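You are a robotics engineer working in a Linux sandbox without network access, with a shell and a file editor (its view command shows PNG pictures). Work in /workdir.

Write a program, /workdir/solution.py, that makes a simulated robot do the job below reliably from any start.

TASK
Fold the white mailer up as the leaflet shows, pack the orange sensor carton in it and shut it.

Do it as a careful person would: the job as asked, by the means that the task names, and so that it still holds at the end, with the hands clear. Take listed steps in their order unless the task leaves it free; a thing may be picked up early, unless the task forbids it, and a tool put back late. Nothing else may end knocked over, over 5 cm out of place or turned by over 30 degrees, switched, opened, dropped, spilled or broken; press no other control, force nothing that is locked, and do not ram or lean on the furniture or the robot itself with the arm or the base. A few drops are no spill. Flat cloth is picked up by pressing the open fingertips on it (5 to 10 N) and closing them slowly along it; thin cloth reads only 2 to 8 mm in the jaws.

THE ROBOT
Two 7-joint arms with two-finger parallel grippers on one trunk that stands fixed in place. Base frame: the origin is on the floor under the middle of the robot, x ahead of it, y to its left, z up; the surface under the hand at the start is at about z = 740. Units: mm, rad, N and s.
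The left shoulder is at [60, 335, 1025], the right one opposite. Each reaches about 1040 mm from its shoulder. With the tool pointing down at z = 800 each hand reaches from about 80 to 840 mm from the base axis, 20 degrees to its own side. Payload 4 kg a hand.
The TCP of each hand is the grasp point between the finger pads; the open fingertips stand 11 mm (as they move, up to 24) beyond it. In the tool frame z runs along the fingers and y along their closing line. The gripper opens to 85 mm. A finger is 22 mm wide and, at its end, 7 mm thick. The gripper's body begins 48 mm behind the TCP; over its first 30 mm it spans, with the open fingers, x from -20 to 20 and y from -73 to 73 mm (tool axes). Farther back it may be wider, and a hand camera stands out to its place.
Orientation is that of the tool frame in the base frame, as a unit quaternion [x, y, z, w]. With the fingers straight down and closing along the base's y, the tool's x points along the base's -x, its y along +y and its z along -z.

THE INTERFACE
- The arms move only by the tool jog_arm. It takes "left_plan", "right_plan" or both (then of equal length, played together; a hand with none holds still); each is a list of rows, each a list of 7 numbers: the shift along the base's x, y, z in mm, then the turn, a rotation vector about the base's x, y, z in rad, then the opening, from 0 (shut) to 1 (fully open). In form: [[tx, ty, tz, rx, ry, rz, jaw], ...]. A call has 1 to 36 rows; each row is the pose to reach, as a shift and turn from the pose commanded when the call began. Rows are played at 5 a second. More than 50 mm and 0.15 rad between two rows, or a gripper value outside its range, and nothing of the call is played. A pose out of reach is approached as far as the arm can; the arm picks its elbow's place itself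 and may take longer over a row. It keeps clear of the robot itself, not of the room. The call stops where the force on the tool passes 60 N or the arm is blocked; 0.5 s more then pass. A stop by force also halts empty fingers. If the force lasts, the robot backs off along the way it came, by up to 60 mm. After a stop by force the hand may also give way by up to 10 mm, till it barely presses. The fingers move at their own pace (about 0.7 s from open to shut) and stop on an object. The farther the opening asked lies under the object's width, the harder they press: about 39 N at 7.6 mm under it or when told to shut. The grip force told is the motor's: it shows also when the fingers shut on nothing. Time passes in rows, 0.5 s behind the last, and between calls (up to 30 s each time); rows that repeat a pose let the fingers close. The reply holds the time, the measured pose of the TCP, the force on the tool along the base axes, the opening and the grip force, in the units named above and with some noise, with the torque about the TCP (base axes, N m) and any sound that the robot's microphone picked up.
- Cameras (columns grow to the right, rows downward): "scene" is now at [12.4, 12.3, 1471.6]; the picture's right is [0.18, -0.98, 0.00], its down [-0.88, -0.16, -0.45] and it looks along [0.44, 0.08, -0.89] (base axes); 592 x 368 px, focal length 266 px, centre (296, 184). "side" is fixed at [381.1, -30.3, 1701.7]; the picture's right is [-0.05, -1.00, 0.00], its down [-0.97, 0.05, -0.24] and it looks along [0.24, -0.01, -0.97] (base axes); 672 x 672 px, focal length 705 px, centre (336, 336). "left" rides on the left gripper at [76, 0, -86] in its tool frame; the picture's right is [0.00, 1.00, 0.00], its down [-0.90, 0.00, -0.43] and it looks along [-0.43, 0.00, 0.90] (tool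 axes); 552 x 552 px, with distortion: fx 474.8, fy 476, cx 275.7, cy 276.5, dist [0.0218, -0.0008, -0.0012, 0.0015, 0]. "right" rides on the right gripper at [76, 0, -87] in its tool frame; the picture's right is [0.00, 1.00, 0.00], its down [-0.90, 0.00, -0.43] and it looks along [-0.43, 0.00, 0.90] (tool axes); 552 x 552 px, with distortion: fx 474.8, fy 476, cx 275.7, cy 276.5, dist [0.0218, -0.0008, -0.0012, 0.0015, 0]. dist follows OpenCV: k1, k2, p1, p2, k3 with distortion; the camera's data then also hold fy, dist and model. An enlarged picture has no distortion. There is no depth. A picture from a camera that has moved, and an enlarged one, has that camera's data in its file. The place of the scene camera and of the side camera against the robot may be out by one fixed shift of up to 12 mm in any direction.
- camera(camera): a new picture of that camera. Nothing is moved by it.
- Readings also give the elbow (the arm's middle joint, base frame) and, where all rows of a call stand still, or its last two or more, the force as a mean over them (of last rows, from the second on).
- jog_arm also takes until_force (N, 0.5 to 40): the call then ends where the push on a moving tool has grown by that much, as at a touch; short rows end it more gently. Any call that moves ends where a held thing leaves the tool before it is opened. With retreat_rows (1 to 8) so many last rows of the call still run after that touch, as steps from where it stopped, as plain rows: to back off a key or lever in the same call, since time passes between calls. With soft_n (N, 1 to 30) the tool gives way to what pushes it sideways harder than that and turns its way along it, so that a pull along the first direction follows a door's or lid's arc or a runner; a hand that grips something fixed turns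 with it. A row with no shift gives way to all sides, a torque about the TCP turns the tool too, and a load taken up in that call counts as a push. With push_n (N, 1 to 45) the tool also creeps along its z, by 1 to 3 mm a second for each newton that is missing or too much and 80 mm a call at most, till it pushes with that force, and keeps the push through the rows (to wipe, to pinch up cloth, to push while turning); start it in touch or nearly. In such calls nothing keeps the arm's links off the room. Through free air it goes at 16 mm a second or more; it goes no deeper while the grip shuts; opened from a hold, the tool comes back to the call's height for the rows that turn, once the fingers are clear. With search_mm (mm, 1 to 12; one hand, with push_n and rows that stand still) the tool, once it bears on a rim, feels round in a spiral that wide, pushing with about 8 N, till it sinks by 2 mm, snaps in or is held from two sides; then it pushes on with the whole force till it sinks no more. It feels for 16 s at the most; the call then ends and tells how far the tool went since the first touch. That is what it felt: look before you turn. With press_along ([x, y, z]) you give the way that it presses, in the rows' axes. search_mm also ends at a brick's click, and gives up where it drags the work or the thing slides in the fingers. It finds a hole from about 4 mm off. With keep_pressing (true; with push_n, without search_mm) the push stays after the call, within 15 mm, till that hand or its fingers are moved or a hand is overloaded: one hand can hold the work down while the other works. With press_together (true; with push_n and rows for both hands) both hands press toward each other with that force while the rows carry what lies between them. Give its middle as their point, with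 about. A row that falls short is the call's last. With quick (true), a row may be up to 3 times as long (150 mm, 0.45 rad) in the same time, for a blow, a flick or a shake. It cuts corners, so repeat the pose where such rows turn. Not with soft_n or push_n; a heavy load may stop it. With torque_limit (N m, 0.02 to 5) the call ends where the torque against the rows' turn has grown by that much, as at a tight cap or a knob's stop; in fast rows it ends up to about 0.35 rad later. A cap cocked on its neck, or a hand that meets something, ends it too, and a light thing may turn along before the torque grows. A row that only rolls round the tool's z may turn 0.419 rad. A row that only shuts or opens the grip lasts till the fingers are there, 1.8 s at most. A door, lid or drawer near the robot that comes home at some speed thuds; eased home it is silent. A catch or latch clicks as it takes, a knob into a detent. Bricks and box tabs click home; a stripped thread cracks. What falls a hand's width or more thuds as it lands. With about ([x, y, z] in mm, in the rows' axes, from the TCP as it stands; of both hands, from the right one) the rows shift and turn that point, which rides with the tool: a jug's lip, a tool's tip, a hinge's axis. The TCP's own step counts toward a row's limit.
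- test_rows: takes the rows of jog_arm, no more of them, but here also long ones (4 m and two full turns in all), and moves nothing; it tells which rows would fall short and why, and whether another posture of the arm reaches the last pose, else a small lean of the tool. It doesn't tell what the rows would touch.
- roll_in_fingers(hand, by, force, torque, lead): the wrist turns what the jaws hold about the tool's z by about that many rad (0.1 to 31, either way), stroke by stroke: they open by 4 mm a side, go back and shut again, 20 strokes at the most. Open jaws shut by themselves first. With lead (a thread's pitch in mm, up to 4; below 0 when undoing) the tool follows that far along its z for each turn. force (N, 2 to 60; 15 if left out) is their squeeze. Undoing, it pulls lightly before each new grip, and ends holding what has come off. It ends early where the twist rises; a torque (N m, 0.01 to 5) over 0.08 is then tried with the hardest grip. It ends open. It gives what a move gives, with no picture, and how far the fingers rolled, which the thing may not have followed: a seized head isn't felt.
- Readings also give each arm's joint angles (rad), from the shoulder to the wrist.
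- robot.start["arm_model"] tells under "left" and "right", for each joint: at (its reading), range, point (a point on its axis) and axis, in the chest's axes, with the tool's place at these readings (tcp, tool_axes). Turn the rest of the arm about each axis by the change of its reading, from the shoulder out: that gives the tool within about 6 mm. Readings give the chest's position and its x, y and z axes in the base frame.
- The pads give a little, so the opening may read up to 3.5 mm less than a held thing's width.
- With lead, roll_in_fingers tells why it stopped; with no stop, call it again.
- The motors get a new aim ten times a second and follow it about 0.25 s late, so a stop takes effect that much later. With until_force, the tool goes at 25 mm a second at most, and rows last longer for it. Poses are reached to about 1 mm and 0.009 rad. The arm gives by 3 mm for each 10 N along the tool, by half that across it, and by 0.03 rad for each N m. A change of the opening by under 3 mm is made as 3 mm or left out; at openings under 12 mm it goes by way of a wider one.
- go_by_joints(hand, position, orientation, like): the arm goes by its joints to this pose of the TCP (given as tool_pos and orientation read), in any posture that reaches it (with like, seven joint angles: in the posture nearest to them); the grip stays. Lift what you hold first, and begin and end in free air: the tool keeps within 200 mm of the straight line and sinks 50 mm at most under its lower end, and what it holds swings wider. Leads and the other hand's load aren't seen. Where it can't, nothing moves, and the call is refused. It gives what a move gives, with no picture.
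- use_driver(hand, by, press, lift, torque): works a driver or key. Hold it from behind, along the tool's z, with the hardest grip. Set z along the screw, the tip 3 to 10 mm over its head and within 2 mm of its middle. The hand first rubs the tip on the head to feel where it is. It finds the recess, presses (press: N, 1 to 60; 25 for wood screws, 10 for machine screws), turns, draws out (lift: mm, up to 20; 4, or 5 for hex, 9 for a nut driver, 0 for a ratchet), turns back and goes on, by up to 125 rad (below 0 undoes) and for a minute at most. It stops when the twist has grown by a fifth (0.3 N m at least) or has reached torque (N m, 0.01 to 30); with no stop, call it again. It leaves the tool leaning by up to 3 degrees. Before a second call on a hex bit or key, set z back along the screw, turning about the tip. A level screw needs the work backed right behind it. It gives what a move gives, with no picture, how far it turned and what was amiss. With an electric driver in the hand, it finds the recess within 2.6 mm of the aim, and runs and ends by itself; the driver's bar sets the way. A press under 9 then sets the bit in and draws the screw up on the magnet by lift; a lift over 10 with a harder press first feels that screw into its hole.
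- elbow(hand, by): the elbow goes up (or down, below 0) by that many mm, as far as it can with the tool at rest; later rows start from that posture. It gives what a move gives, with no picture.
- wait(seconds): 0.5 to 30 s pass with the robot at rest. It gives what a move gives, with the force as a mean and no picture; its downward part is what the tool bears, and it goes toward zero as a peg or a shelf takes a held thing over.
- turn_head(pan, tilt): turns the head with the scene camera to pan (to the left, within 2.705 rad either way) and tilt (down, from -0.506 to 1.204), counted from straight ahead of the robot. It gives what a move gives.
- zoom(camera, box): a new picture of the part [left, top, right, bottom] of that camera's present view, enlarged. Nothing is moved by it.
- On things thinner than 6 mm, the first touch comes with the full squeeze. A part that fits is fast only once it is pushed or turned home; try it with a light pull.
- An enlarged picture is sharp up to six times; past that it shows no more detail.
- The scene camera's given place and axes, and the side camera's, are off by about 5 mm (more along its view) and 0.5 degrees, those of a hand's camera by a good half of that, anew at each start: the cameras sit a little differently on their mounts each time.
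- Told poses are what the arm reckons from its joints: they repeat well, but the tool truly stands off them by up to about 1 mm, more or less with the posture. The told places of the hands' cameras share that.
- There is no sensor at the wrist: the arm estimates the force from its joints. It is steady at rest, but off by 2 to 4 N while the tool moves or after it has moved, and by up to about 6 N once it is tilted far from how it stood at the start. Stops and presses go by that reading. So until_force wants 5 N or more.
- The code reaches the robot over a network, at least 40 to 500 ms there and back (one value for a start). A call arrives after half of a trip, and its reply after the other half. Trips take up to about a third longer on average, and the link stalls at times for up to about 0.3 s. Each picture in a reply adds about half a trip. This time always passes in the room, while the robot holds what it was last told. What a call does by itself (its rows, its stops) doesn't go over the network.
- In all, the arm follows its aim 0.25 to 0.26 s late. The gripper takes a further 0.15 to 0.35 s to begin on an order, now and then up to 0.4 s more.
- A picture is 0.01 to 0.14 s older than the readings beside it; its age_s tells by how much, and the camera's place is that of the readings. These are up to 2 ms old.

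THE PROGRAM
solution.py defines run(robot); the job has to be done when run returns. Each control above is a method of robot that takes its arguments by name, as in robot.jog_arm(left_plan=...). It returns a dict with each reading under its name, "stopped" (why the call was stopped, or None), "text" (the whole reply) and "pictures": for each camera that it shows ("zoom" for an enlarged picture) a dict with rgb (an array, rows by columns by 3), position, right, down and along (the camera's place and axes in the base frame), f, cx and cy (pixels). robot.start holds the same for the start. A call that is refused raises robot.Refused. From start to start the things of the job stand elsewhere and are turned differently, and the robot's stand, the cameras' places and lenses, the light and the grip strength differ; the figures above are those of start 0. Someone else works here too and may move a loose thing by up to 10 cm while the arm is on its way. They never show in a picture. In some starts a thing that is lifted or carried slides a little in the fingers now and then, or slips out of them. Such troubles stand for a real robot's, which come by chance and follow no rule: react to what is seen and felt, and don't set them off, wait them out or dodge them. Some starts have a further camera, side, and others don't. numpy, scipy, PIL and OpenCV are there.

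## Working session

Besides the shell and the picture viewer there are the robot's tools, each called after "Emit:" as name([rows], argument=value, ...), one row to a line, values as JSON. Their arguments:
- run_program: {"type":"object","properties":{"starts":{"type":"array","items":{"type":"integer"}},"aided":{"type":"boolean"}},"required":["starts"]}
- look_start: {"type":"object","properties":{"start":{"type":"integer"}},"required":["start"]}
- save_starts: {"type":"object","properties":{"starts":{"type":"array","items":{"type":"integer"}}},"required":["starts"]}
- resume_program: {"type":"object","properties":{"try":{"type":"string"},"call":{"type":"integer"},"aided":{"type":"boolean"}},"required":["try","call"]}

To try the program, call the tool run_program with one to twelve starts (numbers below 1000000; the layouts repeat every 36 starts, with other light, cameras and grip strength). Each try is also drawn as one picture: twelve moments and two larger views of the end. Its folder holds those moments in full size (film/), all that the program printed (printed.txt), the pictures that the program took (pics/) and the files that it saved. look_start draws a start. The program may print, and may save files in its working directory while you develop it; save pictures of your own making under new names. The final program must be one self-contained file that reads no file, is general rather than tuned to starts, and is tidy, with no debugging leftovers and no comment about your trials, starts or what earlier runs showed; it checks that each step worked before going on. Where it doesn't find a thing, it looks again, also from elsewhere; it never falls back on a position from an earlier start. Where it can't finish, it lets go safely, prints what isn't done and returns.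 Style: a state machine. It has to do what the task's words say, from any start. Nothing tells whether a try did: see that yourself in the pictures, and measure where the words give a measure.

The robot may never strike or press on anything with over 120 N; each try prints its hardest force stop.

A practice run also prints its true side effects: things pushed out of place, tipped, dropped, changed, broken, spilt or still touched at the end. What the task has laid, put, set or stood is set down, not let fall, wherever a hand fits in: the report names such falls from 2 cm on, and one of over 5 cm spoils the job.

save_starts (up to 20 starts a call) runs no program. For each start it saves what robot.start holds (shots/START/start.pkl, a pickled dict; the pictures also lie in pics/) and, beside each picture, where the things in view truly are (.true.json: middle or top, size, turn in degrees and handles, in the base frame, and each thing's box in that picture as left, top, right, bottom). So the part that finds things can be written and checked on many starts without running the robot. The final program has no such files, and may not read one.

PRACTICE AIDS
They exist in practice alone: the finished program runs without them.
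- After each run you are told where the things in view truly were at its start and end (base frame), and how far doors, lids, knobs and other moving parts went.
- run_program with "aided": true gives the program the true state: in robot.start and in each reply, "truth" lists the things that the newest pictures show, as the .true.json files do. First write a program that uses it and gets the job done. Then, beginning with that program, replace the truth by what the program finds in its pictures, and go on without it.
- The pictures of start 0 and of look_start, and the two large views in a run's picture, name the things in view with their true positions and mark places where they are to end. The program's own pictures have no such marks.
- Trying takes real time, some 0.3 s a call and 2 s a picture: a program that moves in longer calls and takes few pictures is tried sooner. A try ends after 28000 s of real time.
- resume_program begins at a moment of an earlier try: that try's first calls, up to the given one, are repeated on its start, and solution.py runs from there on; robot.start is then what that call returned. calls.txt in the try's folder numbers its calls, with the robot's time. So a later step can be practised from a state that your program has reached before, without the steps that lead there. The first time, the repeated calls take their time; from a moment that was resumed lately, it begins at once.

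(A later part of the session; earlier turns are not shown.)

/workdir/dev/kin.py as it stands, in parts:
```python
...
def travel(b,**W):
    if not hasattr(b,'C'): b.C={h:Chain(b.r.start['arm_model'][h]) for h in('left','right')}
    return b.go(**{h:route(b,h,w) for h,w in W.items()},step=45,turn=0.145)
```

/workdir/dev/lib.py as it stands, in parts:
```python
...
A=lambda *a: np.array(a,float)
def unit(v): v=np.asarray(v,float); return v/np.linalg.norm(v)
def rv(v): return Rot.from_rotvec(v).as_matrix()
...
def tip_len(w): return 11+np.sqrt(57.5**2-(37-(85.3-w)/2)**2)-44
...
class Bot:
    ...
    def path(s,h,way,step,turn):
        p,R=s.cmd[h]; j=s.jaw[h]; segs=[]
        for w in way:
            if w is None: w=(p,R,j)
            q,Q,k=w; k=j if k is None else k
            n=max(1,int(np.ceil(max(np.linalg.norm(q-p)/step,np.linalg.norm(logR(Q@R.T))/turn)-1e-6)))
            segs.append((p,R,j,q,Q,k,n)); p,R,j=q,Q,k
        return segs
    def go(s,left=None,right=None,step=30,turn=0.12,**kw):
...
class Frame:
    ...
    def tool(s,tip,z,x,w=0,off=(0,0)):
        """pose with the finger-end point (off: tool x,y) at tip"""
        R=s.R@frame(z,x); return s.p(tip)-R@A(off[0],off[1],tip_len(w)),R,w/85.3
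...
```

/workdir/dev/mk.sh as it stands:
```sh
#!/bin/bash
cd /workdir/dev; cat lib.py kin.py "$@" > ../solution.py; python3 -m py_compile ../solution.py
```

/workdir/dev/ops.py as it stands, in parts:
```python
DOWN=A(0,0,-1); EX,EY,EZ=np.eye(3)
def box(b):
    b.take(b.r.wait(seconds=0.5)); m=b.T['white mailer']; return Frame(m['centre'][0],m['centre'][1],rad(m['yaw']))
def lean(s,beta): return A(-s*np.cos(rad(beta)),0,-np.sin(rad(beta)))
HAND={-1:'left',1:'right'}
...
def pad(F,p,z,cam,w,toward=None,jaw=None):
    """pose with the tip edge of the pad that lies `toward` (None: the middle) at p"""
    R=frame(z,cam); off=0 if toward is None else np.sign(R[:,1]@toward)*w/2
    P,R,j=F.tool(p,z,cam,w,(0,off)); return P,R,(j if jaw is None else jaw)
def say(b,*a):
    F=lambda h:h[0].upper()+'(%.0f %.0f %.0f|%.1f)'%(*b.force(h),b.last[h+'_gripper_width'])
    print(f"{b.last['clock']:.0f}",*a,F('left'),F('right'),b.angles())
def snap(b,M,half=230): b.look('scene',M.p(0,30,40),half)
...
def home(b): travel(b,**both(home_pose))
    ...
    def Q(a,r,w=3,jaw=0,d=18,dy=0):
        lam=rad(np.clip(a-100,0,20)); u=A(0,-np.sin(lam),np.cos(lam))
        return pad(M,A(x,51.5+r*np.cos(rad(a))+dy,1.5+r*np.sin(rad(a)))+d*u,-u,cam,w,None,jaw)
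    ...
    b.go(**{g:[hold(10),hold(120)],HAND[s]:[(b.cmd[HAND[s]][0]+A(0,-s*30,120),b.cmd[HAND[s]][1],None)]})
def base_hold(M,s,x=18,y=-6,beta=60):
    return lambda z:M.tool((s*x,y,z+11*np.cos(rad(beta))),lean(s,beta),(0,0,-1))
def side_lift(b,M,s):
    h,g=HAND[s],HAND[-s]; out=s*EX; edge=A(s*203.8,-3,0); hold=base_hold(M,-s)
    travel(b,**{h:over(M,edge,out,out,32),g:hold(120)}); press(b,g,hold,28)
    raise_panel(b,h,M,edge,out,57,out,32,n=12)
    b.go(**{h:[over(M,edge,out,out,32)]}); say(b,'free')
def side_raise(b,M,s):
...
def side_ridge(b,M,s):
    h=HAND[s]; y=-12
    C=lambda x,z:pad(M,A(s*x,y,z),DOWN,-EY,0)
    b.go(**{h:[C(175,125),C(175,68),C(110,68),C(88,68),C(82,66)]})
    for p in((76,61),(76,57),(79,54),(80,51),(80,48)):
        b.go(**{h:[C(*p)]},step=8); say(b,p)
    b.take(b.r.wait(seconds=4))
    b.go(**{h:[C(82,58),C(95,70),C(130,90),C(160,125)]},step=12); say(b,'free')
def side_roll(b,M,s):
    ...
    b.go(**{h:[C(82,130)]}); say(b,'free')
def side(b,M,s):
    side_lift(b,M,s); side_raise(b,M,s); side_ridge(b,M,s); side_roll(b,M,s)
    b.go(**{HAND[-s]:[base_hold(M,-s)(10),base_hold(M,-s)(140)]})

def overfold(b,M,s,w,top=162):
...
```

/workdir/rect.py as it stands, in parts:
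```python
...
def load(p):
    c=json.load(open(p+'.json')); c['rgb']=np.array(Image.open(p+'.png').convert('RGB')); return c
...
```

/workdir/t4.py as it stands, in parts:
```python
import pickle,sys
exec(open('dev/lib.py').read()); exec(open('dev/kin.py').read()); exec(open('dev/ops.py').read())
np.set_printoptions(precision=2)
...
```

View /workdir/runs/044_start0/film.png

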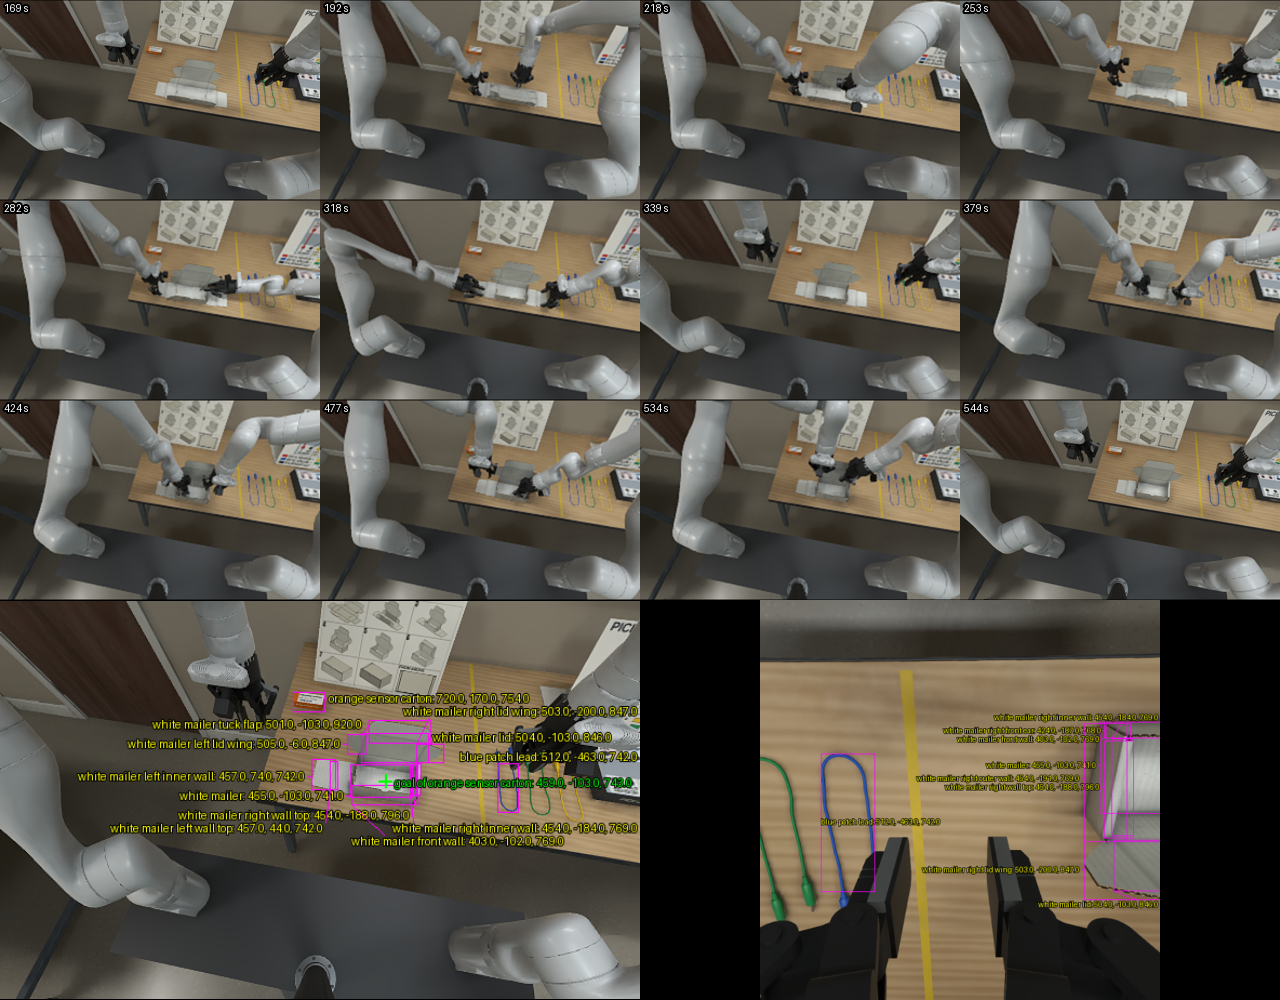

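```bash
cd /workdir
cat > dev/model.py <<'E'
def arc(c,r,a0,a1,n=6): return [(c[0]+r*np.cos(a),c[1]+r*np.sin(a)) for a in rad(np.linspace(a0,a1,n))]
def build():
    P={}
    def add(n,parent,at,axis,outline): P[n]=(parent,A(*at,1.5),A(*axis,0),np.array(outline,float))
    rect=lambda x0,x1,y0,y1:[(x0,y0),(x1,y0),(x1,y1),(x0,y1)]
    add('base',None,(0,0),(1,0),rect(-88.3,88.3,-51.5,51.5))
    add('fw','base',(0,-51.5),(-1,0),[(85.8,-51.5),(-85.8,-51.5),(-85.8,-106.7)]+arc((0,-106.7),11,180,0)+[(85.8,-106.7)])
    add('bw','base',(0,51.5),(1,0),rect(-85.8,85.8,51.5,106.5))
    add('lid','bw',(0,106.5),(1,0),rect(-77.7,77.7,106.5,206.1))
    add('tf','lid',(0,206.1),(1,0),[(-72.3,206.1),(72.3,206.1)]+arc((50.3,233),22,0,90)+arc((-50.3,233),22,90,180))
    for s,c in((-1,'l'),(1,'r')):
        m=lambda o,w=1:[(s*x,w*y) for x,y in o][::s*w]
        ear=[(85.8,54.7),(129.5,54.7),(132.6,58),(132.6,88.7),(108,103),(85.8,104.7)]
        add(c+'fe','fw',(s*85,0),(0,-s),m(ear,-1)); add(c+'be','bw',(s*85,0),(0,-s),m(ear))
        add(c+'ow','base',(s*88.3,0),(0,-s),m(rect(88.3,143.2,-53,53)))
        add(c+'wt',c+'ow',(s*143.2,0),(0,-s),m(rect(143.2,150.1,-50,50)))
        add(c+'iw',c+'wt',(s*150.1,0),(0,-s),m([(150.1,-49),(203.8,-46),(203.8,-9),(206.8,-8),(206.8,8),(203.8,9),(203.8,46),(150.1,49)]))
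        add(c+'lw','lid',(s*77,0),(0,-s),m([(78,109.5),(85,110.5),(100,120),(112,135),(123.3,151.5),(123.3,183.5),(77.7,199.5)]))
    return P
PANELS=build()
def placed(ang):
    """panel -> (R,t) that take flat coordinates to the mailer's frame"""
    T={}
    for n,(parent,at,axis,_) in PANELS.items():
        R,t=T[parent] if parent else (np.eye(3),np.zeros(3)); Q=rv(axis*rad(ang.get(n,0)))
        T[n]=(R@Q,t+R@(at-Q@at))
    return T
E
cat > dev/coll.py <<'E'
import os
D=os.path.dirname(os.path.abspath(__file__))
for f in('lib','kin','model','ops'): exec(open(f'{D}/{f}.py').read())
from scipy.spatial import cKDTree
def boxpts(x0,x1,y0,y1,d0,d1,h=3.):
    g=lambda a,b:np.linspace(a,b,max(2,int(abs(b-a)/h)+1))
    X,Y,Z=np.meshgrid(g(x0,x1),g(y0,y1),g(d0,d1),indexing='ij'); m=np.zeros(X.shape,bool)
    m[[0,-1]]=1; m[:,[0,-1]]=1; m[:,:,[0,-1]]=1
    return np.stack([X[m],Y[m],Z[m]],1)
def hand(w):
    """named point sets in the tool frame"""
    L=tip_len(w); up=24-L; H={}
    def sym(p): return np.r_[p,p*A(1,-1,1)]
    H['pad']=sym(boxpts(-11,11,w/2,w/2+7,up,up+37,1.5))
    H['backing']=sym(boxpts(-7.5,7.5,w/2+7,w/2+13,up+7,up+45))
    a=A(w/2+28,up+45); c=A(64+9*min(1,w/40),88); ln=[]
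    for p,q in((A(w/2+13,up+30),a),(a,c),(c,A(38,110)),(A(w/2+3,up+45),A(13,90))):
        for t in np.linspace(0,1,18):
            for x in np.linspace(-1,1,9): ln.append((x*(19 if q[1]>60 else 10),*(p+(q-p)*t)))
    H['link']=sym(np.array(ln)); H['palm']=boxpts(-25,25,-38,38,90,124)
    H['cyl']=np.array([(38*np.cos(a),38*np.sin(a),d) for a in np.linspace(0,6.28,40) for d in np.arange(124,330,5)])
    H['black']=boxpts(-55,-27,-20,20,106,146); H['cam']=boxpts(62,100,-22,22,106,141); H['vis']=boxpts(30,85,-46,46,164,194)
    return {k:np.c_[v[:,:2],24-v[:,2]] for k,v in H.items()}
def handpts(pose,M):
    P,R,j=pose; return {k:(v@R.T+P-M.o)@M.R for k,v in hand(j*85.3).items()}
def polydist(q,o):
    a=o; e=np.roll(o,-1,0)-o; d=q[:,None]-a; t=np.clip((d*e).sum(2)/(e*e).sum(1),0,1)
    dist=np.linalg.norm(d-t[...,None]*e,axis=2).min(1)
    c=((a[:,1]>q[:,1:2])!=((a+e)[:,1]>q[:,1:2]))&(q[:,:1]<a[:,0]+(q[:,1:2]-a[:,1])*e[:,0]/np.where(e[:,1]==0,1e-9,e[:,1]))
    return np.where(c.sum(1)%2==1,0,dist)
def clear(pose,M,ang,under=8,skip=()):
    T=placed(ang); out=[]
    for k,p in handpts(pose,M).items():
        if k in skip: continue
        if p[:,2].min()<under and k not in('pad','backing'): out.append((round(p[:,2].min(),1),k,'table'))
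        for n,(R,t) in T.items():
            q=(p-t)@R; m=np.abs(q[:,2]-1.5)<under+2
            if not m.any(): continue
            d=(np.hypot(polydist(q[m,:2],PANELS[n][3]),np.maximum(0,np.abs(q[m,2]-1.5)-1.5))).min()
            if d<under: out.append((round(float(d),1),k,n))
    return sorted(out)
def gap(a,b,M):
    Ha,Hb=handpts(a,M),handpts(b,M); best=(1e9,)
    for k,p in Ha.items():
        t=cKDTree(p)
        for l,q in Hb.items(): best=min(best,(round(float(t.query(q)[0].min()),1),k,l))
    return best
WALLS=dict(fw=88,bw=88,lid=7,tf=-4,lfe=90,rfe=90,lbe=90,rbe=90)
DONE=dict(WALLS,row=90,rwt=93,riw=86,low=90,lwt=93,liw=86)
M=Frame(440,-100,rad(-90))
E
cat > t5.py <<'E'
exec(open('dev/coll.py').read().replace("os.path.dirname(os.path.abspath(__file__))","'dev'"))
ang=dict(WALLS,row=90,rwt=93,riw=86)
print('old',clear(base_hold(M,1)(0),M,ang))
s=-1
work=[pad(M,A(s*x,-12,z),DOWN,-EY,o,-s*EX) for x,z,o in((54,42,44),(56,26,44),(86,12,14),(70,90,30))]+[pad(M,A(s*76,-12,57),DOWN,-EY,0)]
for beta in(60,68,75):
  for rot in(35,45,55):
    for y in(-10,-4):
      for cs in (1,-1):
        t=lean(1,beta); x0=unit(A(0,0,-1)-t*(-t[2])); cam=cs*rv(t*rad(rot))@x0
        p=M.tool((18,y,3),t,cam)
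        print(beta,rot,y,cs,np.round(cam,2),[c for c in clear(p,M,ang,12) if c[2]!='base'],min(gap(p,w,M) for w in work))
E
python3 t5.py; python3 - <<'E'
import json,glob
S=set()
for f in glob.glob('/workdir/shots/*/pics/*scene.true.json'):
    d=json.load(open(f)); d=d['things'] if isinstance(d,dict) else d
    for x in d:
        if x['name'] in('white mailer','orange sensor carton','white mailer lid'): S.add((x['name'],tuple(x.get('size',()))))
print(S)
E
```

```text
old [(0.0, 'link', 'fw'), (0.0, 'link', 'lid'), (0.0, 'link', 'rlw'), (0.0, 'pad', 'base'), (4.8, 'backing', 'base'), (5.9, 'vis', 'rlw'), (6.6, 'link', 'bw')]
60 35 -10 1 [ 0.7 -0.6 -0.4] [(0.0, 'link', 'fw'), (0.0, 'link', 'rbe'), (0.0, 'link', 'riw'), (0.0, 'link', 'rlw'), (0.0, 'link', 'row'), (0.0, 'link', 'rwt'), (0.4, 'link', 'lid'), (6.1, 'black', 'lid'), (7.6, 'palm', 'rwt'), (8.1, 'link', 'bw'), (8.1, 'palm', 'row'), (10.7, 'black', 'tf'), (11.7, 'palm', 'rlw'), (11.9, 'palm', 'riw')] (25.7, 'black', 'link')
60 35 -10 -1 [-0.7  0.6  0.4] [(0.0, 'cam', 'lid'), (0.0, 'cam', 'tf'), (0.0, 'link', 'fw'), (0.0, 'link', 'rbe'), (0.0, 'link', 'riw'), (0.0, 'link', 'rlw'), (0.0, 'link', 'row'), (0.0, 'link', 'rwt'), (0.0, 'vis', 'tf'), (0.4, 'link', 'lid'), (2.1, 'vis', 'lid'), (3.5, 'vis', 'rlw'), (7.6, 'palm', 'rwt'), (8.1, 'link', 'bw'), (8.1, 'palm', 'row'), (11.7, 'palm', 'rlw'), (11.9, 'palm', 'riw')] (13.4, 'cam', 'link')
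60 35 -4 1 [ 0.7 -0.6 -0.4] [(0.0, 'link', 'lid'), (0.0, 'link', 'rbe'), (0.0, 'link', 'riw'), (0.0, 'link', 'rlw'), (0.0, 'link', 'row'), (0.0, 'link', 'rwt'), (0.1, 'black', 'lid'), (4.1, 'link', 'bw'), (4.4, 'link', 'fw'), (5.7, 'palm', 'rlw'), (6.2, 'palm', 'lid'), (7.6, 'palm', 'rwt'), (8.1, 'palm', 'row'), (8.6, 'black', 'tf'), (10.3, 'black', 'rlw'), (10.5, 'cyl', 'rlw'), (11.9, 'palm', 'riw')] (26.0, 'black', 'link')
60 35 -4 -1 [-0.7  0.6  0.4] [(0.0, 'cam', 'lid'), (0.0, 'cam', 'tf'), (0.0, 'link', 'lid'), (0.0, 'link', 'rbe'), (0.0, 'link', 'riw'), (0.0, 'link', 'rlw'), (0.0, 'link', 'row'), (0.0, 'link', 'rwt'), (0.0, 'vis', 'tf'), (2.2, 'vis', 'lid'), (3.7, 'vis', 'rlw'), (4.1, 'link', 'bw'), (4.4, 'link', 'fw'), (5.7, 'palm', 'rlw'), (6.2, 'palm', 'lid'), (7.6, 'palm', 'rwt'), (8.1, 'palm', 'row'), (10.5, 'cyl', 'rlw'), (11.9, 'palm', 'riw')] (17.5, 'cam', 'link')
60 45 -10 1 [ 0.6 -0.7 -0.3] [(0.0, 'link', 'rbe'), (0.0, 'link', 'riw'), (0.0, 'link', 'row'), (0.0, 'link', 'rwt'), (1.4, 'black', 'lid'), (2.6, 'link', 'rlw'), (2.7, 'link', 'fw'), (7.2, 'black', 'rlw'), (7.4, 'link', 'bw'), (7.6, 'palm', 'rwt'), (8.1, 'palm', 'row'), (8.3, 'link', 'rfe'), (8.6, 'link', 'lid'), (11.9, 'palm', 'riw')] (19.8, 'link', 'link')
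60 45 -10 -1 [-0.6  0.7  0.3] [(0.0, 'cam', 'lid'), (0.0, 'cam', 'tf'), (0.0, 'link', 'rbe'), (0.0, 'link', 'riw'), (0.0, 'link', 'row'), (0.0, 'link', 'rwt'), (0.0, 'vis', 'tf'), (2.0, 'vis', 'rlw'), (2.2, 'vis', 'lid'), (2.6, 'link', 'rlw'), (2.7, 'link', 'fw'), (7.4, 'link', 'bw'), (7.6, 'palm', 'rwt'), (8.1, 'palm', 'row'), (8.3, 'link', 'rfe'), (8.6, 'link', 'lid'), (11.9, 'palm', 'riw')] (19.8, 'link', 'link')
60 45 -4 1 [ 0.6 -0.7 -0.3] [(0.0, 'black', 'lid'), (0.0, 'link', 'rbe'), (0.0, 'link', 'riw'), (0.0, 'link', 'rlw'), (0.0, 'link', 'row'), (0.0, 'link', 'rwt'), (3.1, 'link', 'bw'), (3.3, 'black', 'rlw'), (3.5, 'link', 'lid'), (7.0, 'palm', 'rlw'), (7.6, 'palm', 'rwt'), (7.9, 'link', 'fw'), (8.1, 'palm', 'row'), (8.5, 'palm', 'lid'), (9.7, 'black', 'tf'), (10.5, 'cyl', 'rlw'), (11.9, 'palm', 'riw')] (17.3, 'link', 'link')
60 45 -4 -1 [-0.6  0.7  0.3] [(0.0, 'cam', 'lid'), (0.0, 'cam', 'tf'), (0.0, 'link', 'rbe'), (0.0, 'link', 'riw'), (0.0, 'link', 'rlw'), (0.0, 'link', 'row'), (0.0, 'link', 'rwt'), (0.0, 'vis', 'tf'), (1.9, 'vis', 'rlw'), (2.4, 'vis', 'lid'), (3.1, 'link', 'bw'), (3.5, 'link', 'lid'), (7.0, 'palm', 'rlw'), (7.6, 'palm', 'rwt'), (7.9, 'link', 'fw'), (8.1, 'palm', 'row'), (8.5, 'palm', 'lid'), (10.5, 'cyl', 'rlw'), (11.9, 'palm', 'riw')] (17.3, 'link', 'link')
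60 55 -10 1 [ 0.5 -0.8 -0.3] [(0.0, 'black', 'lid'), (0.0, 'black', 'rlw'), (0.0, 'link', 'rbe'), (0.0, 'link', 'riw'), (0.0, 'link', 'row'), (1.4, 'link', 'rwt'), (1.5, 'link', 'rfe'), (6.5, 'link', 'fw'), (7.6, 'palm', 'rwt'), (8.1, 'palm', 'row'), (11.6, 'link', 'rlw'), (11.9, 'palm', 'riw')] (12.3, 'link', 'link')
60 55 -10 -1 [-0.5  0.8  0.3] [(0.0, 'cam', 'lid'), (0.0, 'cam', 'tf'), (0.0, 'link', 'rbe'), (0.0, 'link', 'riw'), (0.0, 'link', 'row'), (0.0, 'vis', 'tf'), (0.6, 'vis', 'rlw'), (1.4, 'link', 'rwt'), (1.5, 'link', 'rfe'), (2.1, 'vis', 'lid'), (6.5, 'link', 'fw'), (6.8, 'cam', 'rlw'), (7.6, 'palm', 'rwt'), (8.1, 'palm', 'row'), (11.6, 'link', 'rlw'), (11.9, 'palm', 'riw')] (12.3, 'link', 'link')
60 55 -4 1 [ 0.5 -0.8 -0.3] [(0.0, 'black', 'lid'), (0.0, 'black', 'rlw'), (0.0, 'link', 'rbe'), (0.0, 'link', 'riw'), (0.0, 'link', 'row'), (1.4, 'link', 'rwt'), (6.3, 'link', 'rlw'), (6.8, 'link', 'rfe'), (7.6, 'palm', 'rwt'), (8.1, 'palm', 'row'), (8.2, 'link', 'bw'), (9.6, 'palm', 'rlw'), (9.7, 'black', 'tf'), (10.5, 'cyl', 'rlw'), (11.9, 'palm', 'riw'), (12.0, 'link', 'fw')] (12.4, 'link', 'link')
60 55 -4 -1 [-0.5  0.8  0.3] [(0.0, 'cam', 'lid'), (0.0, 'cam', 'tf'), (0.0, 'link', 'rbe'), (0.0, 'link', 'riw'), (0.0, 'link', 'row'), (0.0, 'vis', 'rlw'), (0.0, 'vis', 'tf'), (1.4, 'link', 'rwt'), (2.3, 'vis', 'lid'), (6.3, 'link', 'rlw'), (6.8, 'link', 'rfe'), (7.6, 'palm', 'rwt'), (8.1, 'palm', 'row'), (8.2, 'link', 'bw'), (9.6, 'palm', 'rlw'), (10.6, 'cyl', 'rlw'), (11.6, 'cam', 'rlw'), (11.9, 'palm', 'riw'), (12.0, 'link', 'fw')] (12.4, 'link', 'link')
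68 35 -10 1 [ 0.8 -0.6 -0.3] [(0.0, 'link', 'lid'), (0.0, 'link', 'riw'), (0.0, 'link', 'row'), (0.0, 'link', 'rwt'), (1.1, 'link', 'fw'), (2.5, 'link', 'rlw'), (2.7, 'link', 'rbe'), (5.7, 'black', 'lid'), (7.0, 'black', 'tf'), (11.0, 'palm', 'lid')] (10.1, 'black', 'link')
68 35 -10 -1 [-0.8  0.6  0.3] [(0.0, 'cam', 'lid'), (0.0, 'cam', 'tf'), (0.0, 'link', 'lid'), (0.0, 'link', 'riw'), (0.0, 'link', 'row'), (0.0, 'link', 'rwt'), (0.0, 'vis', 'tf'), (0.5, 'vis', 'lid'), (1.1, 'link', 'fw'), (2.5, 'link', 'rlw'), (2.7, 'link', 'rbe'), (6.3, 'vis', 'rlw'), (11.0, 'palm', 'lid')] (2.6, 'cam', 'link')
68 35 -4 1 [ 0.8 -0.6 -0.3] [(0.0, 'black', 'lid'), (0.0, 'link', 'lid'), (0.0, 'link', 'riw'), (0.0, 'link', 'rlw'), (0.0, 'link', 'row'), (0.0, 'link', 'rwt'), (0.6, 'link', 'rbe'), (4.3, 'black', 'tf'), (5.1, 'palm', 'lid'), (5.9, 'link', 'fw'), (8.3, 'link', 'bw'), (9.4, 'cyl', 'lid'), (10.1, 'cyl', 'rlw'), (10.2, 'cyl', 'tf'), (11.4, 'palm', 'rlw')] (10.7, 'black', 'link')
68 35 -4 -1 [-0.8  0.6  0.3] [(0.0, 'cam', 'lid'), (0.0, 'cam', 'tf'), (0.0, 'link', 'lid'), (0.0, 'link', 'riw'), (0.0, 'link', 'rlw'), (0.0, 'link', 'row'), (0.0, 'link', 'rwt'), (0.0, 'vis', 'tf'), (0.3, 'vis', 'lid'), (0.6, 'link', 'rbe'), (5.1, 'palm', 'lid'), (5.9, 'link', 'fw'), (6.5, 'vis', 'rlw'), (8.3, 'link', 'bw'), (9.5, 'cyl', 'lid'), (9.8, 'cyl', 'tf'), (9.9, 'cyl', 'rlw'), (11.4, 'palm', 'rlw')] (7.3, 'cam', 'link')
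68 45 -10 1 [ 0.7 -0.7 -0.3] [(0.0, 'link', 'riw'), (0.0, 'link', 'row'), (0.0, 'link', 'rwt'), (0.9, 'black', 'lid'), (1.8, 'link', 'rlw'), (3.4, 'link', 'fw'), (3.4, 'link', 'lid'), (3.5, 'link', 'rbe'), (7.4, 'black', 'tf'), (11.0, 'link', 'rfe')] (10.2, 'link', 'link')
68 45 -10 -1 [-0.7  0.7  0.3] [(0.0, 'cam', 'lid'), (0.0, 'cam', 'tf'), (0.0, 'link', 'riw'), (0.0, 'link', 'row'), (0.0, 'link', 'rwt'), (0.0, 'vis', 'tf'), (0.4, 'vis', 'lid'), (1.8, 'link', 'rlw'), (3.4, 'link', 'fw'), (3.4, 'link', 'lid'), (3.5, 'link', 'rbe'), (5.9, 'vis', 'rlw'), (11.0, 'link', 'rfe')] (10.2, 'link', 'link')
68 45 -4 1 [ 0.7 -0.7 -0.3] [(0.0, 'black', 'lid'), (0.0, 'link', 'lid'), (0.0, 'link', 'riw'), (0.0, 'link', 'rlw'), (0.0, 'link', 'row'), (0.0, 'link', 'rwt'), (1.3, 'link', 'rbe'), (5.4, 'black', 'tf'), (6.2, 'palm', 'lid'), (7.8, 'palm', 'rlw'), (8.4, 'link', 'bw'), (8.8, 'link', 'fw'), (9.3, 'cyl', 'lid'), (10.1, 'cyl', 'tf'), (10.2, 'cyl', 'rlw')] (6.2, 'link', 'link')
68 45 -4 -1 [-0.7  0.7  0.3] [(0.0, 'cam', 'lid'), (0.0, 'cam', 'tf'), (0.0, 'link', 'lid'), (0.0, 'link', 'riw'), (0.0, 'link', 'rlw'), (0.0, 'link', 'row'), (0.0, 'link', 'rwt'), (0.0, 'vis', 'tf'), (0.3, 'vis', 'lid'), (1.3, 'link', 'rbe'), (5.9, 'vis', 'rlw'), (6.2, 'palm', 'lid'), (7.8, 'palm', 'rlw'), (8.4, 'link', 'bw'), (8.8, 'link', 'fw'), (9.6, 'cyl', 'lid'), (9.9, 'cyl', 'rlw'), (9.9, 'cyl', 'tf')] (6.2, 'link', 'link')
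68 55 -10 1 [ 0.5 -0.8 -0.2] [(0.0, 'black', 'lid'), (0.0, 'link', 'riw'), (0.0, 'link', 'row'), (0.0, 'link', 'rwt'), (4.1, 'link', 'rfe'), (5.5, 'link', 'rbe'), (6.8, 'link', 'fw'), (8.5, 'black', 'tf'), (8.5, 'link', 'rlw')] (0.9, 'link', 'link')
68 55 -10 -1 [-0.5  0.8  0.2] [(0.0, 'cam', 'lid'), (0.0, 'cam', 'tf'), (0.0, 'link', 'riw'), (0.0, 'link', 'row'), (0.0, 'link', 'rwt'), (0.0, 'vis', 'tf'), (1.0, 'vis', 'lid'), (4.1, 'link', 'rfe'), (5.5, 'link', 'rbe'), (5.6, 'vis', 'rlw'), (6.8, 'link', 'fw'), (8.5, 'link', 'rlw')] (0.9, 'link', 'link')
68 55 -4 1 [ 0.5 -0.8 -0.2] [(0.0, 'black', 'lid'), (0.0, 'link', 'riw'), (0.0, 'link', 'row'), (0.0, 'link', 'rwt'), (2.5, 'link', 'rlw'), (2.9, 'link', 'rbe'), (5.7, 'black', 'tf'), (7.8, 'link', 'lid'), (8.8, 'palm', 'rlw'), (9.0, 'link', 'rfe'), (9.1, 'palm', 'lid'), (9.3, 'cyl', 'lid'), (10.0, 'cyl', 'tf'), (10.2, 'cyl', 'rlw'), (10.3, 'link', 'bw'), (11.7, 'black', 'rlw')] (1.7, 'link', 'link')
68 55 -4 -1 [-0.5  0.8  0.2] [(0.0, 'cam', 'lid'), (0.0, 'cam', 'tf'), (0.0, 'link', 'riw'), (0.0, 'link', 'row'), (0.0, 'link', 'rwt'), (0.0, 'vis', 'tf'), (0.4, 'vis', 'lid'), (2.5, 'link', 'rlw'), (2.9, 'link', 'rbe'), (5.3, 'vis', 'rlw'), (7.8, 'link', 'lid'), (8.8, 'palm', 'rlw'), (9.0, 'link', 'rfe'), (9.1, 'palm', 'lid'), (9.7, 'cyl', 'lid'), (9.9, 'cyl', 'tf'), (10.0, 'cyl', 'rlw'), (10.3, 'link', 'bw')] (1.7, 'link', 'link')
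75 35 -10 1 [ 0.8 -0.6 -0.2] [(0.0, 'link', 'lid'), (1.5, 'link', 'fw'), (3.6, 'link', 'riw'), (3.6, 'link', 'rwt'), (5.5, 'black', 'lid'), (6.0, 'black', 'tf'), (7.2, 'link', 'rlw'), (8.4, 'link', 'row'), (10.6, 'palm', 'lid'), (11.5, 'link', 'rbe')] (1.0, 'black', 'link')
75 35 -10 -1 [-0.8  0.6  0.2] [(0.0, 'cam', 'lid'), (0.0, 'cam', 'tf'), (0.0, 'link', 'lid'), (0.0, 'vis', 'tf'), (1.5, 'link', 'fw'), (3.6, 'link', 'riw'), (3.6, 'link', 'rwt'), (5.4, 'vis', 'lid'), (7.2, 'link', 'rlw'), (8.4, 'link', 'row'), (10.6, 'palm', 'lid'), (11.5, 'link', 'rbe')] (0.4, 'vis', 'link')
75 35 -4 1 [ 0.8 -0.6 -0.2] [(0.0, 'black', 'lid'), (0.0, 'link', 'lid'), (2.2, 'link', 'rlw'), (2.7, 'black', 'tf'), (3.6, 'link', 'riw'), (3.6, 'link', 'rwt'), (4.6, 'palm', 'lid'), (6.6, 'link', 'fw'), (8.4, 'link', 'row'), (8.6, 'cyl', 'tf'), (9.1, 'link', 'rbe'), (9.4, 'cyl', 'lid'), (10.8, 'link', 'bw')] (1.4, 'black', 'link')
75 35 -4 -1 [-0.8  0.6  0.2] [(0.0, 'cam', 'lid'), (0.0, 'cam', 'tf'), (0.0, 'link', 'lid'), (0.0, 'vis', 'tf'), (2.2, 'link', 'rlw'), (3.6, 'link', 'riw'), (3.6, 'link', 'rwt'), (4.6, 'palm', 'lid'), (6.2, 'vis', 'lid'), (6.6, 'link', 'fw'), (8.4, 'link', 'row'), (8.6, 'cyl', 'tf'), (9.1, 'link', 'rbe'), (9.3, 'cyl', 'lid'), (10.8, 'link', 'bw')] (0.1, 'vis', 'link')
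75 45 -10 1 [ 0.7 -0.7 -0.2] [(0.4, 'link', 'riw'), (0.6, 'black', 'lid'), (0.7, 'link', 'rwt'), (1.2, 'link', 'lid'), (3.9, 'link', 'fw'), (4.5, 'link', 'row'), (5.0, 'black', 'tf'), (5.5, 'link', 'rlw'), (11.7, 'palm', 'lid'), (12.0, 'link', 'rbe')] (1.9, 'link', 'link')
75 45 -10 -1 [-0.7  0.7  0.2] [(0.0, 'cam', 'lid'), (0.0, 'cam', 'tf'), (0.0, 'vis', 'tf'), (0.4, 'link', 'riw'), (0.7, 'link', 'rwt'), (1.2, 'link', 'lid'), (3.1, 'vis', 'lid'), (3.9, 'link', 'fw'), (4.5, 'link', 'row'), (5.5, 'link', 'rlw'), (11.5, 'vis', 'rlw'), (11.7, 'palm', 'lid'), (12.0, 'link', 'rbe')] (1.9, 'link', 'link')
75 45 -4 1 [ 0.7 -0.7 -0.2] [(0.0, 'black', 'lid'), (0.0, 'link', 'lid'), (0.4, 'link', 'riw'), (0.7, 'link', 'rwt'), (2.0, 'link', 'rlw'), (3.4, 'black', 'tf'), (4.5, 'link', 'row'), (5.7, 'palm', 'lid'), (8.6, 'cyl', 'tf'), (9.1, 'link', 'fw'), (9.4, 'cyl', 'lid'), (9.5, 'link', 'rbe'), (11.5, 'link', 'bw')] (1.1, 'link', 'link')
75 45 -4 -1 [-0.7  0.7  0.2] [(0.0, 'cam', 'lid'), (0.0, 'cam', 'tf'), (0.0, 'link', 'lid'), (0.0, 'vis', 'tf'), (0.4, 'link', 'riw'), (0.7, 'link', 'rwt'), (2.0, 'link', 'rlw'), (3.7, 'vis', 'lid'), (4.5, 'link', 'row'), (5.7, 'palm', 'lid'), (8.6, 'cyl', 'tf'), (9.1, 'link', 'fw'), (9.3, 'cyl', 'lid'), (9.5, 'link', 'rbe'), (11.5, 'link', 'bw'), (11.7, 'vis', 'rlw')] (1.1, 'link', 'link')
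75 55 -10 1 [ 0.6 -0.8 -0.1] [(0.0, 'black', 'lid'), (0.0, 'link', 'riw'), (0.0, 'link', 'rwt'), (1.8, 'link', 'row'), (5.9, 'black', 'tf'), (6.8, 'link', 'fw'), (7.8, 'link', 'rlw'), (8.4, 'link', 'lid')] (0.4, 'link', 'link')
75 55 -10 -1 [-0.6  0.8  0.1] [(0.0, 'cam', 'lid'), (0.0, 'cam', 'tf'), (0.0, 'link', 'riw'), (0.0, 'link', 'rwt'), (0.0, 'vis', 'tf'), (1.4, 'vis', 'lid'), (1.8, 'link', 'row'), (6.8, 'link', 'fw'), (7.8, 'link', 'rlw'), (7.9, 'vis', 'rlw'), (8.4, 'link', 'lid')] (0.4, 'link', 'link')
75 55 -4 1 [ 0.6 -0.8 -0.1] [(0.0, 'black', 'lid'), (0.0, 'link', 'riw'), (0.0, 'link', 'rwt'), (1.8, 'link', 'rlw'), (1.8, 'link', 'row'), (3.3, 'link', 'lid'), (3.8, 'black', 'tf'), (8.2, 'palm', 'lid'), (8.6, 'cyl', 'tf'), (9.4, 'cyl', 'lid'), (11.3, 'link', 'rbe')] (0.6, 'link', 'link')
75 55 -4 -1 [-0.6  0.8  0.1] [(0.0, 'cam', 'lid'), (0.0, 'link', 'riw'), (0.0, 'link', 'rwt'), (0.0, 'vis', 'tf'), (0.5, 'cam', 'tf'), (1.3, 'vis', 'lid'), (1.8, 'link', 'rlw'), (1.8, 'link', 'row'), (3.3, 'link', 'lid'), (7.5, 'vis', 'rlw'), (8.2, 'palm', 'lid'), (8.7, 'cyl', 'tf'), (9.3, 'cyl', 'lid'), (11.3, 'link', 'rbe')] (0.6, 'link', 'link')
{('orange sensor carton', (100.0, 42.0, 28.0)), ('white mailer', (176.0, 103.0, 3.0)), ('white mailer lid', ())}
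```

```bash
cd /workdir; awk '{print $1,$2,$3,$4}' runs/044_start0/calls.txt | sed -n '1,3p;48,60p'; python3 - <<'E'
import re
s=open('dev/ops.py').read()
s=s.replace('''def base_hold(M,s,x=18,y=-6,beta=60):
    return lambda z:M.tool((s*x,y,z+11*np.cos(rad(beta))),lean(s,beta),(0,0,-1))
''','''def base_hold(M,s,x=25,y=-4,beta=80):
    return lambda z:M.tool((s*x,y,z+1),lean(s,beta),-EY)
def wall_pose(M,s,z,w=3,jaw=0,x=54,beta=80): return pad(M,A(s*x,-51.5,z),lean(s,beta),s*EX,w,None,jaw)
def wall_hold(b,M,s):
    g=HAND[s]; Q=lambda *a:wall_pose(M,s,*a)
    travel(b,**{g:Q(130,30,None)})
    b.go(**{g:[Q(70,30,None),Q(32,30,None),Q(32,12,None),Q(32),Q(32)]},step=20); b.go(**{g:[Q(23)]},step=5); say(b,'wall hold')
def wall_free(b,M,s):
    Q=lambda *a:wall_pose(M,s,*a)
    b.go(**{HAND[s]:[Q(32),Q(32,30,None),Q(32,30,None),Q(130,30,None)]})
''')
s=s.replace('''def side(b,M,s):
    side_lift(b,M,s); side_raise(b,M,s); side_ridge(b,M,s); side_roll(b,M,s)
    b.go(**{HAND[-s]:[base_hold(M,-s)(10),base_hold(M,-s)(140)]})
''','''def side_up(b,M,s):
    side_lift(b,M,s); side_raise(b,M,s)
    b.go(**{HAND[-s]:[base_hold(M,-s)(10),base_hold(M,-s)(140)]})
def side_in(b,M,s):
    wall_hold(b,M,-s); travel(b,**{HAND[s]:pad(M,A(s*175,-12,150),DOWN,-EY,0)}); side_ridge(b,M,s); side_roll(b,M,s); wall_free(b,M,-s)
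''')
open('dev/ops.py','w').write(s)
E
cat > t5.py <<'E'
exec(open('dev/coll.py').read().replace("os.path.dirname(os.path.abspath(__file__))","'dev'"))
ang=dict(WALLS,row=45,riw=28)
s=-1
work=[pad(M,A(s*x,-12,z),DOWN,-EY,o,-s*EX) for x,z,o in((54,42,44),(56,26,44),(86,12,14),(70,90,30))]+[pad(M,A(s*76,-12,57),DOWN,-EY,0)]
up=[pad(M,A(s*88,-15,81),DOWN,-EY,3)]
p=base_hold(M,1)(0); print(clear(p,M,ang,15),gap(p,up[0],M))
p=wall_pose(M,1,30); print(clear(p,M,ang,15),min(gap(p,w,M) for w in work))
E
python3 t5.py
```

```text
1 1.1 s wait
2 5.0 s jog_arm
3 8.7 s jog_arm
48 111.6 s jog_arm
49 112.7 s wait
50 118.2 s jog_arm
51 122.1 s jog_arm
52 123.5 s jog_arm
53 125.6 s jog_arm
54 126.5 s jog_arm
55 130.1 s jog_arm
56 131.8 s jog_arm
57 133.6 s jog_arm
58 135.9 s jog_arm
59 138.3 s jog_arm
60 140.2 s jog_arm
[(0.0, 'black', 'lid'), (0.0, 'pad', 'base'), (2.6, 'backing', 'base'), (7.2, 'black', 'tf'), (7.3, 'link', 'rfe'), (7.6, 'black', 'rlw'), (8.5, 'cyl', 'tf'), (9.5, 'cyl', 'lid'), (10.2, 'link', 'rbe')] (31.6, 'vis', 'link')
[(0.0, 'pad', 'fw'), (3.6, 'backing', 'fw'), (9.7, 'link', 'fw'), (13.8, 'pad', 'rfe'), (14.9, 'link', 'rfe')] (26.7, 'black', 'link')
```

```bash
cd /workdir; sed -i 's/def base_hold(M,s,x=25,y=-4,beta=80)/def base_hold(M,s,x=22,y=-14,beta=80)/' dev/ops.py; python3 t5.py; awk '$2>325 && $2<356{print $1,$2,$3,$4}' runs/044_start0/calls.txt; cat > dev/e4.py <<'E'
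def run(robot):
    b=Bot(robot); M=box(b)
    side_up(b,M,1); home(b); M=box(b); side_up(b,M,-1); home(b); M=box(b); say(b,'up')
    side_in(b,M,-1); home(b); M=box(b); side_in(b,M,1); home(b); M=box(b); say(b,'sides'); snap(b,M,170)
E
bash dev/mk.sh ops.py e4.py
```

```text
[(0.0, 'pad', 'base'), (2.6, 'backing', 'base'), (2.9, 'black', 'lid'), (6.7, 'link', 'rfe'), (7.5, 'black', 'tf'), (11.2, 'black', 'rlw')] (30.3, 'vis', 'link')
[(0.0, 'pad', 'fw'), (3.6, 'backing', 'fw'), (9.7, 'link', 'fw'), (13.8, 'pad', 'rfe'), (14.9, 'link', 'rfe')] (26.7, 'black', 'link')
138 326.5 s jog_arm
139 328.0 s jog_arm
140 331.6 s jog_arm
141 333.5 s jog_arm
142 334.9 s jog_arm
143 338.8 s jog_arm
144 339.9 s wait
145 345.4 s jog_arm
146 349.3 s jog_arm
147 350.9 s jog_arm
148 352.2 s jog_arm
149 353.2 s jog_arm
150 354.3 s jog_arm
151 355.8 s jog_arm
```

```bash
cd /workdir; python3 - <<'E'
s=open('dev/ops.py').read()
s=s.replace('''def base_hold(M,s,x=22,y=-14,beta=80):
    return lambda z:M.tool((s*x,y,z+1),lean(s,beta),-EY)''','''def base_hold(M,s,x=22,y=-8,beta=82):
    return lambda z:M.tool((s*x,y,z+1),lean(s,beta)+EY*0.11,-EY)''')
open('dev/ops.py','w').write(s)
E
python3 t5.py; bash dev/mk.sh ops.py e4.py
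```

```text
[(0.0, 'pad', 'base'), (2.3, 'backing', 'base'), (7.8, 'link', 'rfe'), (11.8, 'black', 'lid'), (12.7, 'black', 'tf')] (30.4, 'cyl', 'link')
[(0.0, 'pad', 'fw'), (3.6, 'backing', 'fw'), (9.7, 'link', 'fw'), (13.8, 'pad', 'rfe'), (14.9, 'link', 'rfe')] (26.7, 'black', 'link')
```

Emit:
resume_program(try="runs/044_start0", call=144, aided=true)

```text
start 0: the program ran to its end; ended at 587 s after 110 calls; force stops 0; side effects: none; picture: runs/045_start0/film.png
truly, at the start (base frame, mm): white mailer middle [540.0, -113.0, 741.0], turned -163.0 degrees; orange sensor carton middle [610.0, 83.0, 754.0], turned -105.0 degrees; white mailer inside top [541.0, -116.0, 743.0], turned -163.0 degrees; white mailer left front ear middle [621.0, -8.0, 741.0], turned to -0.0 degrees (shut 90.0, open 0.0); white mailer front wall middle [518.0, -37.0, 741.0], turned to 0.0 degrees (shut 90.0, open 0.0); white mailer right lid wing middle [492.0, -291.0, 741.0], turned to 0.0 degrees (shut 90.0, open 0.0); white mailer right back ear middle [460.0, -218.0, 741.0], turned to 0.0 degrees (shut 90.0, open 0.0); white mailer lid middle [585.0, -263.0, 741.0], turned to -0.0 degrees (shut 90.0, open 0.0); white mailer back wall middle [563.0, -188.0, 741.0], turned to -0.0 degrees (shut 90.0, open 0.0); white mailer right outer wall middle [429.0, -146.0, 741.0], turned to -0.0 degrees (shut 90.0, open 0.0); white mailer right front ear middle [415.0, -69.0, 741.0], turned to -0.0 degrees (shut 90.0, open 0.0); white mailer right wall top middle [399.0, -155.0, 741.0], turned to -0.0 degrees (shut 90.0, open 0.0); white mailer tuck flap middle [606.0, -333.0, 741.0], turned to -0.0 degrees (shut 90.0, open 0.0); white mailer right inner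 wall middle [371.0, -163.0, 741.0], turned to -0.0 degrees (shut 90.0, open 0.0); white mailer left outer wall middle [651.0, -79.0, 741.0], turned to -0.0 degrees (shut 90.0, open 0.0); white mailer left wall top middle [681.0, -71.0, 741.0], turned to -0.0 degrees (shut 90.0, open 0.0)
truly, at the end (base frame, mm): white mailer middle [446.0, -104.0, 741.0], turned -90.0 degrees; orange sensor carton middle [720.0, 170.0, 754.0], turned -90.0 degrees; white mailer inside top [450.0, -104.0, 743.0], turned -90.0 degrees; white mailer right lid wing middle [500.0, -200.0, 847.0], turned to 0.0 degrees (shut 90.0, open 0.0); white mailer right inner wall middle [446.0, -219.0, 802.0], turned to 79.0 degrees (shut 90.0, open 0.0); white mailer right wall top middle [446.0, -236.0, 780.0], turned to 13.6 degrees (shut 90.0, open 0.0); white mailer tuck flap middle [497.0, -103.0, 920.0], turned to -3.7 degrees (shut 90.0, open 0.0); white mailer left lid wing middle [499.0, -6.0, 847.0], turned to 0.0 degrees (shut 90.0, open 0.0); white mailer right outer wall middle [446.0, -213.0, 760.0], turned to 40.9 degrees (shut 90.0, open 0.0); white mailer right front ear middle [417.0, -189.0, 768.0], turned to 89.3 degrees (shut 90.0, open 0.0); white mailer left wall top middle [445.0, 27.0, 781.0], turned to 33.2 degrees (shut 90.0, open 0.0); white mailer left inner wall middle [445.0, 6.0, 800.0], turned to 69.4 degrees (shut 90.0, open 0.0); white mailer right back ear middle [478.0, -189.0, 769.0], turned to 88.3 degrees (shut 90.0, open 0.0); white mailer lid middle [499.0, -103.0, 846.0], turned to 7.9 degrees (shut 90.0, open 0.0); blue patch lead middle [512.0, -463.0, 742.0]; white mailer left outer wall middle [445.0, 6.0, 760.0], turned to 41.1 degrees (shut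 90.0, open 0.0)
truly, parts that move: white mailer left front ear turns from 90 (shut) to 0 (open) degrees: -0 at the start, -23 to 172 on the way, 91 at the end; white mailer front wall turns from 90 (shut) to 0 (open) degrees: 0 at the start, 0 to 92.8 on the way, 89.8 at the end; white mailer right lid wing turns from 90 (shut) to 0 (open) degrees: 0 at the start, 0 to 0 on the way, 0 at the end; white mailer right back ear turns from 90 (shut) to 0 (open) degrees: 0 at the start, -19.9 to 172 on the way, 88.3 at the end; white mailer lid turns from 90 (shut) to 0 (open) degrees: -0 at the start, -0 to 8 on the way, 7.9 at the end; white mailer back wall turns from 90 (shut) to 0 (open) degrees: -0 at the start, -0 to 92.8 on the way, 85.1 at the end; white mailer right outer wall turns from 90 (shut) to 0 (open) degrees: -0 at the start, -2 to 90.6 on the way, 40.9 at the end; white mailer right front ear turns from 90 (shut) to 0 (open) degrees: -0 at the start, -23 to 172 on the way, 89.3 at the end
505 seat L(-2 7 21|0.0) R(-1 3 15|2.9) fw=89 lbe=102 lfe=99 liw=85 low=38 lwt=41 lid=8 riw=26 row=46 @445,-105,741 -91 t0
  (left the tool) 2 3
507 free L(1 0 1|0.0) R(-1 1 0|2.9) bw=86 fw=89 liw=70 lwt=33 lid=8 riw=26 row=46 tf=-4 @445,-105,742 -90 t0
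534 wall hold L(-2 4 14|2.9) R(-1 -0 1|29.9) bw=85 fw=90 liw=69 low=41 lwt=33 lid=8 row=46 tf=-4 @446,-105,742 -90 t0
539 (76, 61) L(1 3 14|3.2) R(-2 -1 3|0.0) fw=90 liw=69 low=41 lwt=33 lid=8 riw=51 row=88 rwt=6 @447,-105,741 -90 t0
540 (76, 57) L(0 2 14|2.9) R(0 -0 3|0.0) fw=90 liw=69 low=41 lwt=33 lid=8 riw=58 row=87 rwt=8 @447,-105,742 -90 t0
541 (79, 54) L(-0 2 15|2.9) R(-0 0 5|0.0) fw=90 liw=69 low=41 lwt=33 lid=8 riw=66 row=83 rwt=9 @447,-105,741 -90 t0
542 (80, 51) L(0 3 17|2.9) R(-0 1 5|0.0) fw=90 liw=69 low=41 lwt=33 lid=8 riw=74 row=82 rwt=10 @447,-105,741 -90 t0
543 (80, 48) L(1 2 15|2.9) R(0 -1 4|0.0) fw=90 liw=69 low=41 lwt=33 lid=8 riw=82 row=80 rwt=11 @447,-105,741 -90 t0
550 free L(1 2 15|2.9) R(-1 1 0|0.0) bw=85 fw=90 liw=69 low=41 lwt=33 lid=8 riw=46 @447,-106,742 -90 t0
558 L(1 2 13|2.9) R(0 1 4|43.5) bw=85 fw=90 liw=69 low=41 lwt=33 riw=112 row=90 rwt=11 @447,-106,742 -90 t0
559 (61, 22, 30) L(1 3 15|2.9) R(0 0 3|29.9) bw=85 fw=90 liw=69 low=41 lwt=33 riw=124 row=89 rwt=8 @447,-106,742 -90 t0
560 (71, 21, 20) L(1 1 13|2.9) R(-1 1 2|20.9) bw=85 fw=90 liw=69 low=41 lwt=33 riw=138 row=90 rwt=8 @448,-106,741 -90 t0
562 (77, 22, 14) L(1 2 12|2.9) R(0 4 0|16.8) bw=85 fw=90 liw=69 low=41 lwt=33 riw=140 row=90 rwt=12 @447,-106,742 -90 t0
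563 (80, 24, 10, 0) L(1 0 13|2.9) R(0 5 -2|14.8) bw=85 fw=90 liw=69 low=41 lwt=33 riw=138 row=90 rwt=19 @448,-107,742 -90 t1
564 (86, 24, 10, 0) L(2 -3 11|2.9) R(0 9 -3|13.9) bw=85 fw=90 liw=69 low=41 lwt=33 riw=136 row=90 rwt=24 @448,-109,742 -90 t1
566 (86, 22, 14) L(2 -4 8|3.2) R(-2 9 0|15.1) bw=85 fw=90 liw=69 low=41 lwt=33 riw=136 row=90 rwt=21 @447,-110,741 -90 t0
567 (86, 12, 14) L(2 -4 8|3.2) R(-1 7 11|14.8) bw=86 fw=90 liw=69 low=41 lwt=33 riw=132 row=91 rwt=33 @447,-110,741 -90 t0
569 free L(1 2 13|2.9) R(0 0 -1|29.9) fw=90 liw=69 low=41 lwt=33 lid=8 rbe=88 riw=79 row=52 rwt=14 @448,-106,742 -90 t0
572 seat L(-0 1 15|2.9) R(-1 -0 3|0.0) fw=90 liw=69 low=41 lwt=33 lid=8 rbe=88 riw=96 row=39 rwt=14 @448,-106,742 -90 t0
574 free L(-0 1 14|2.9) R(0 0 0|0.0) bw=85 fw=90 liw=69 low=41 lwt=33 lid=8 riw=79 rwt=14 tf=-4 @448,-106,742 -90 t0
587 sides L(0 1 -0|29.9) R(-1 1 1|29.9) liw=69 low=41 lwt=33 lid=8 rbe=88 riw=79 row=41 rwt=14 tf=-4 @446,-104,741 -90 t0
```

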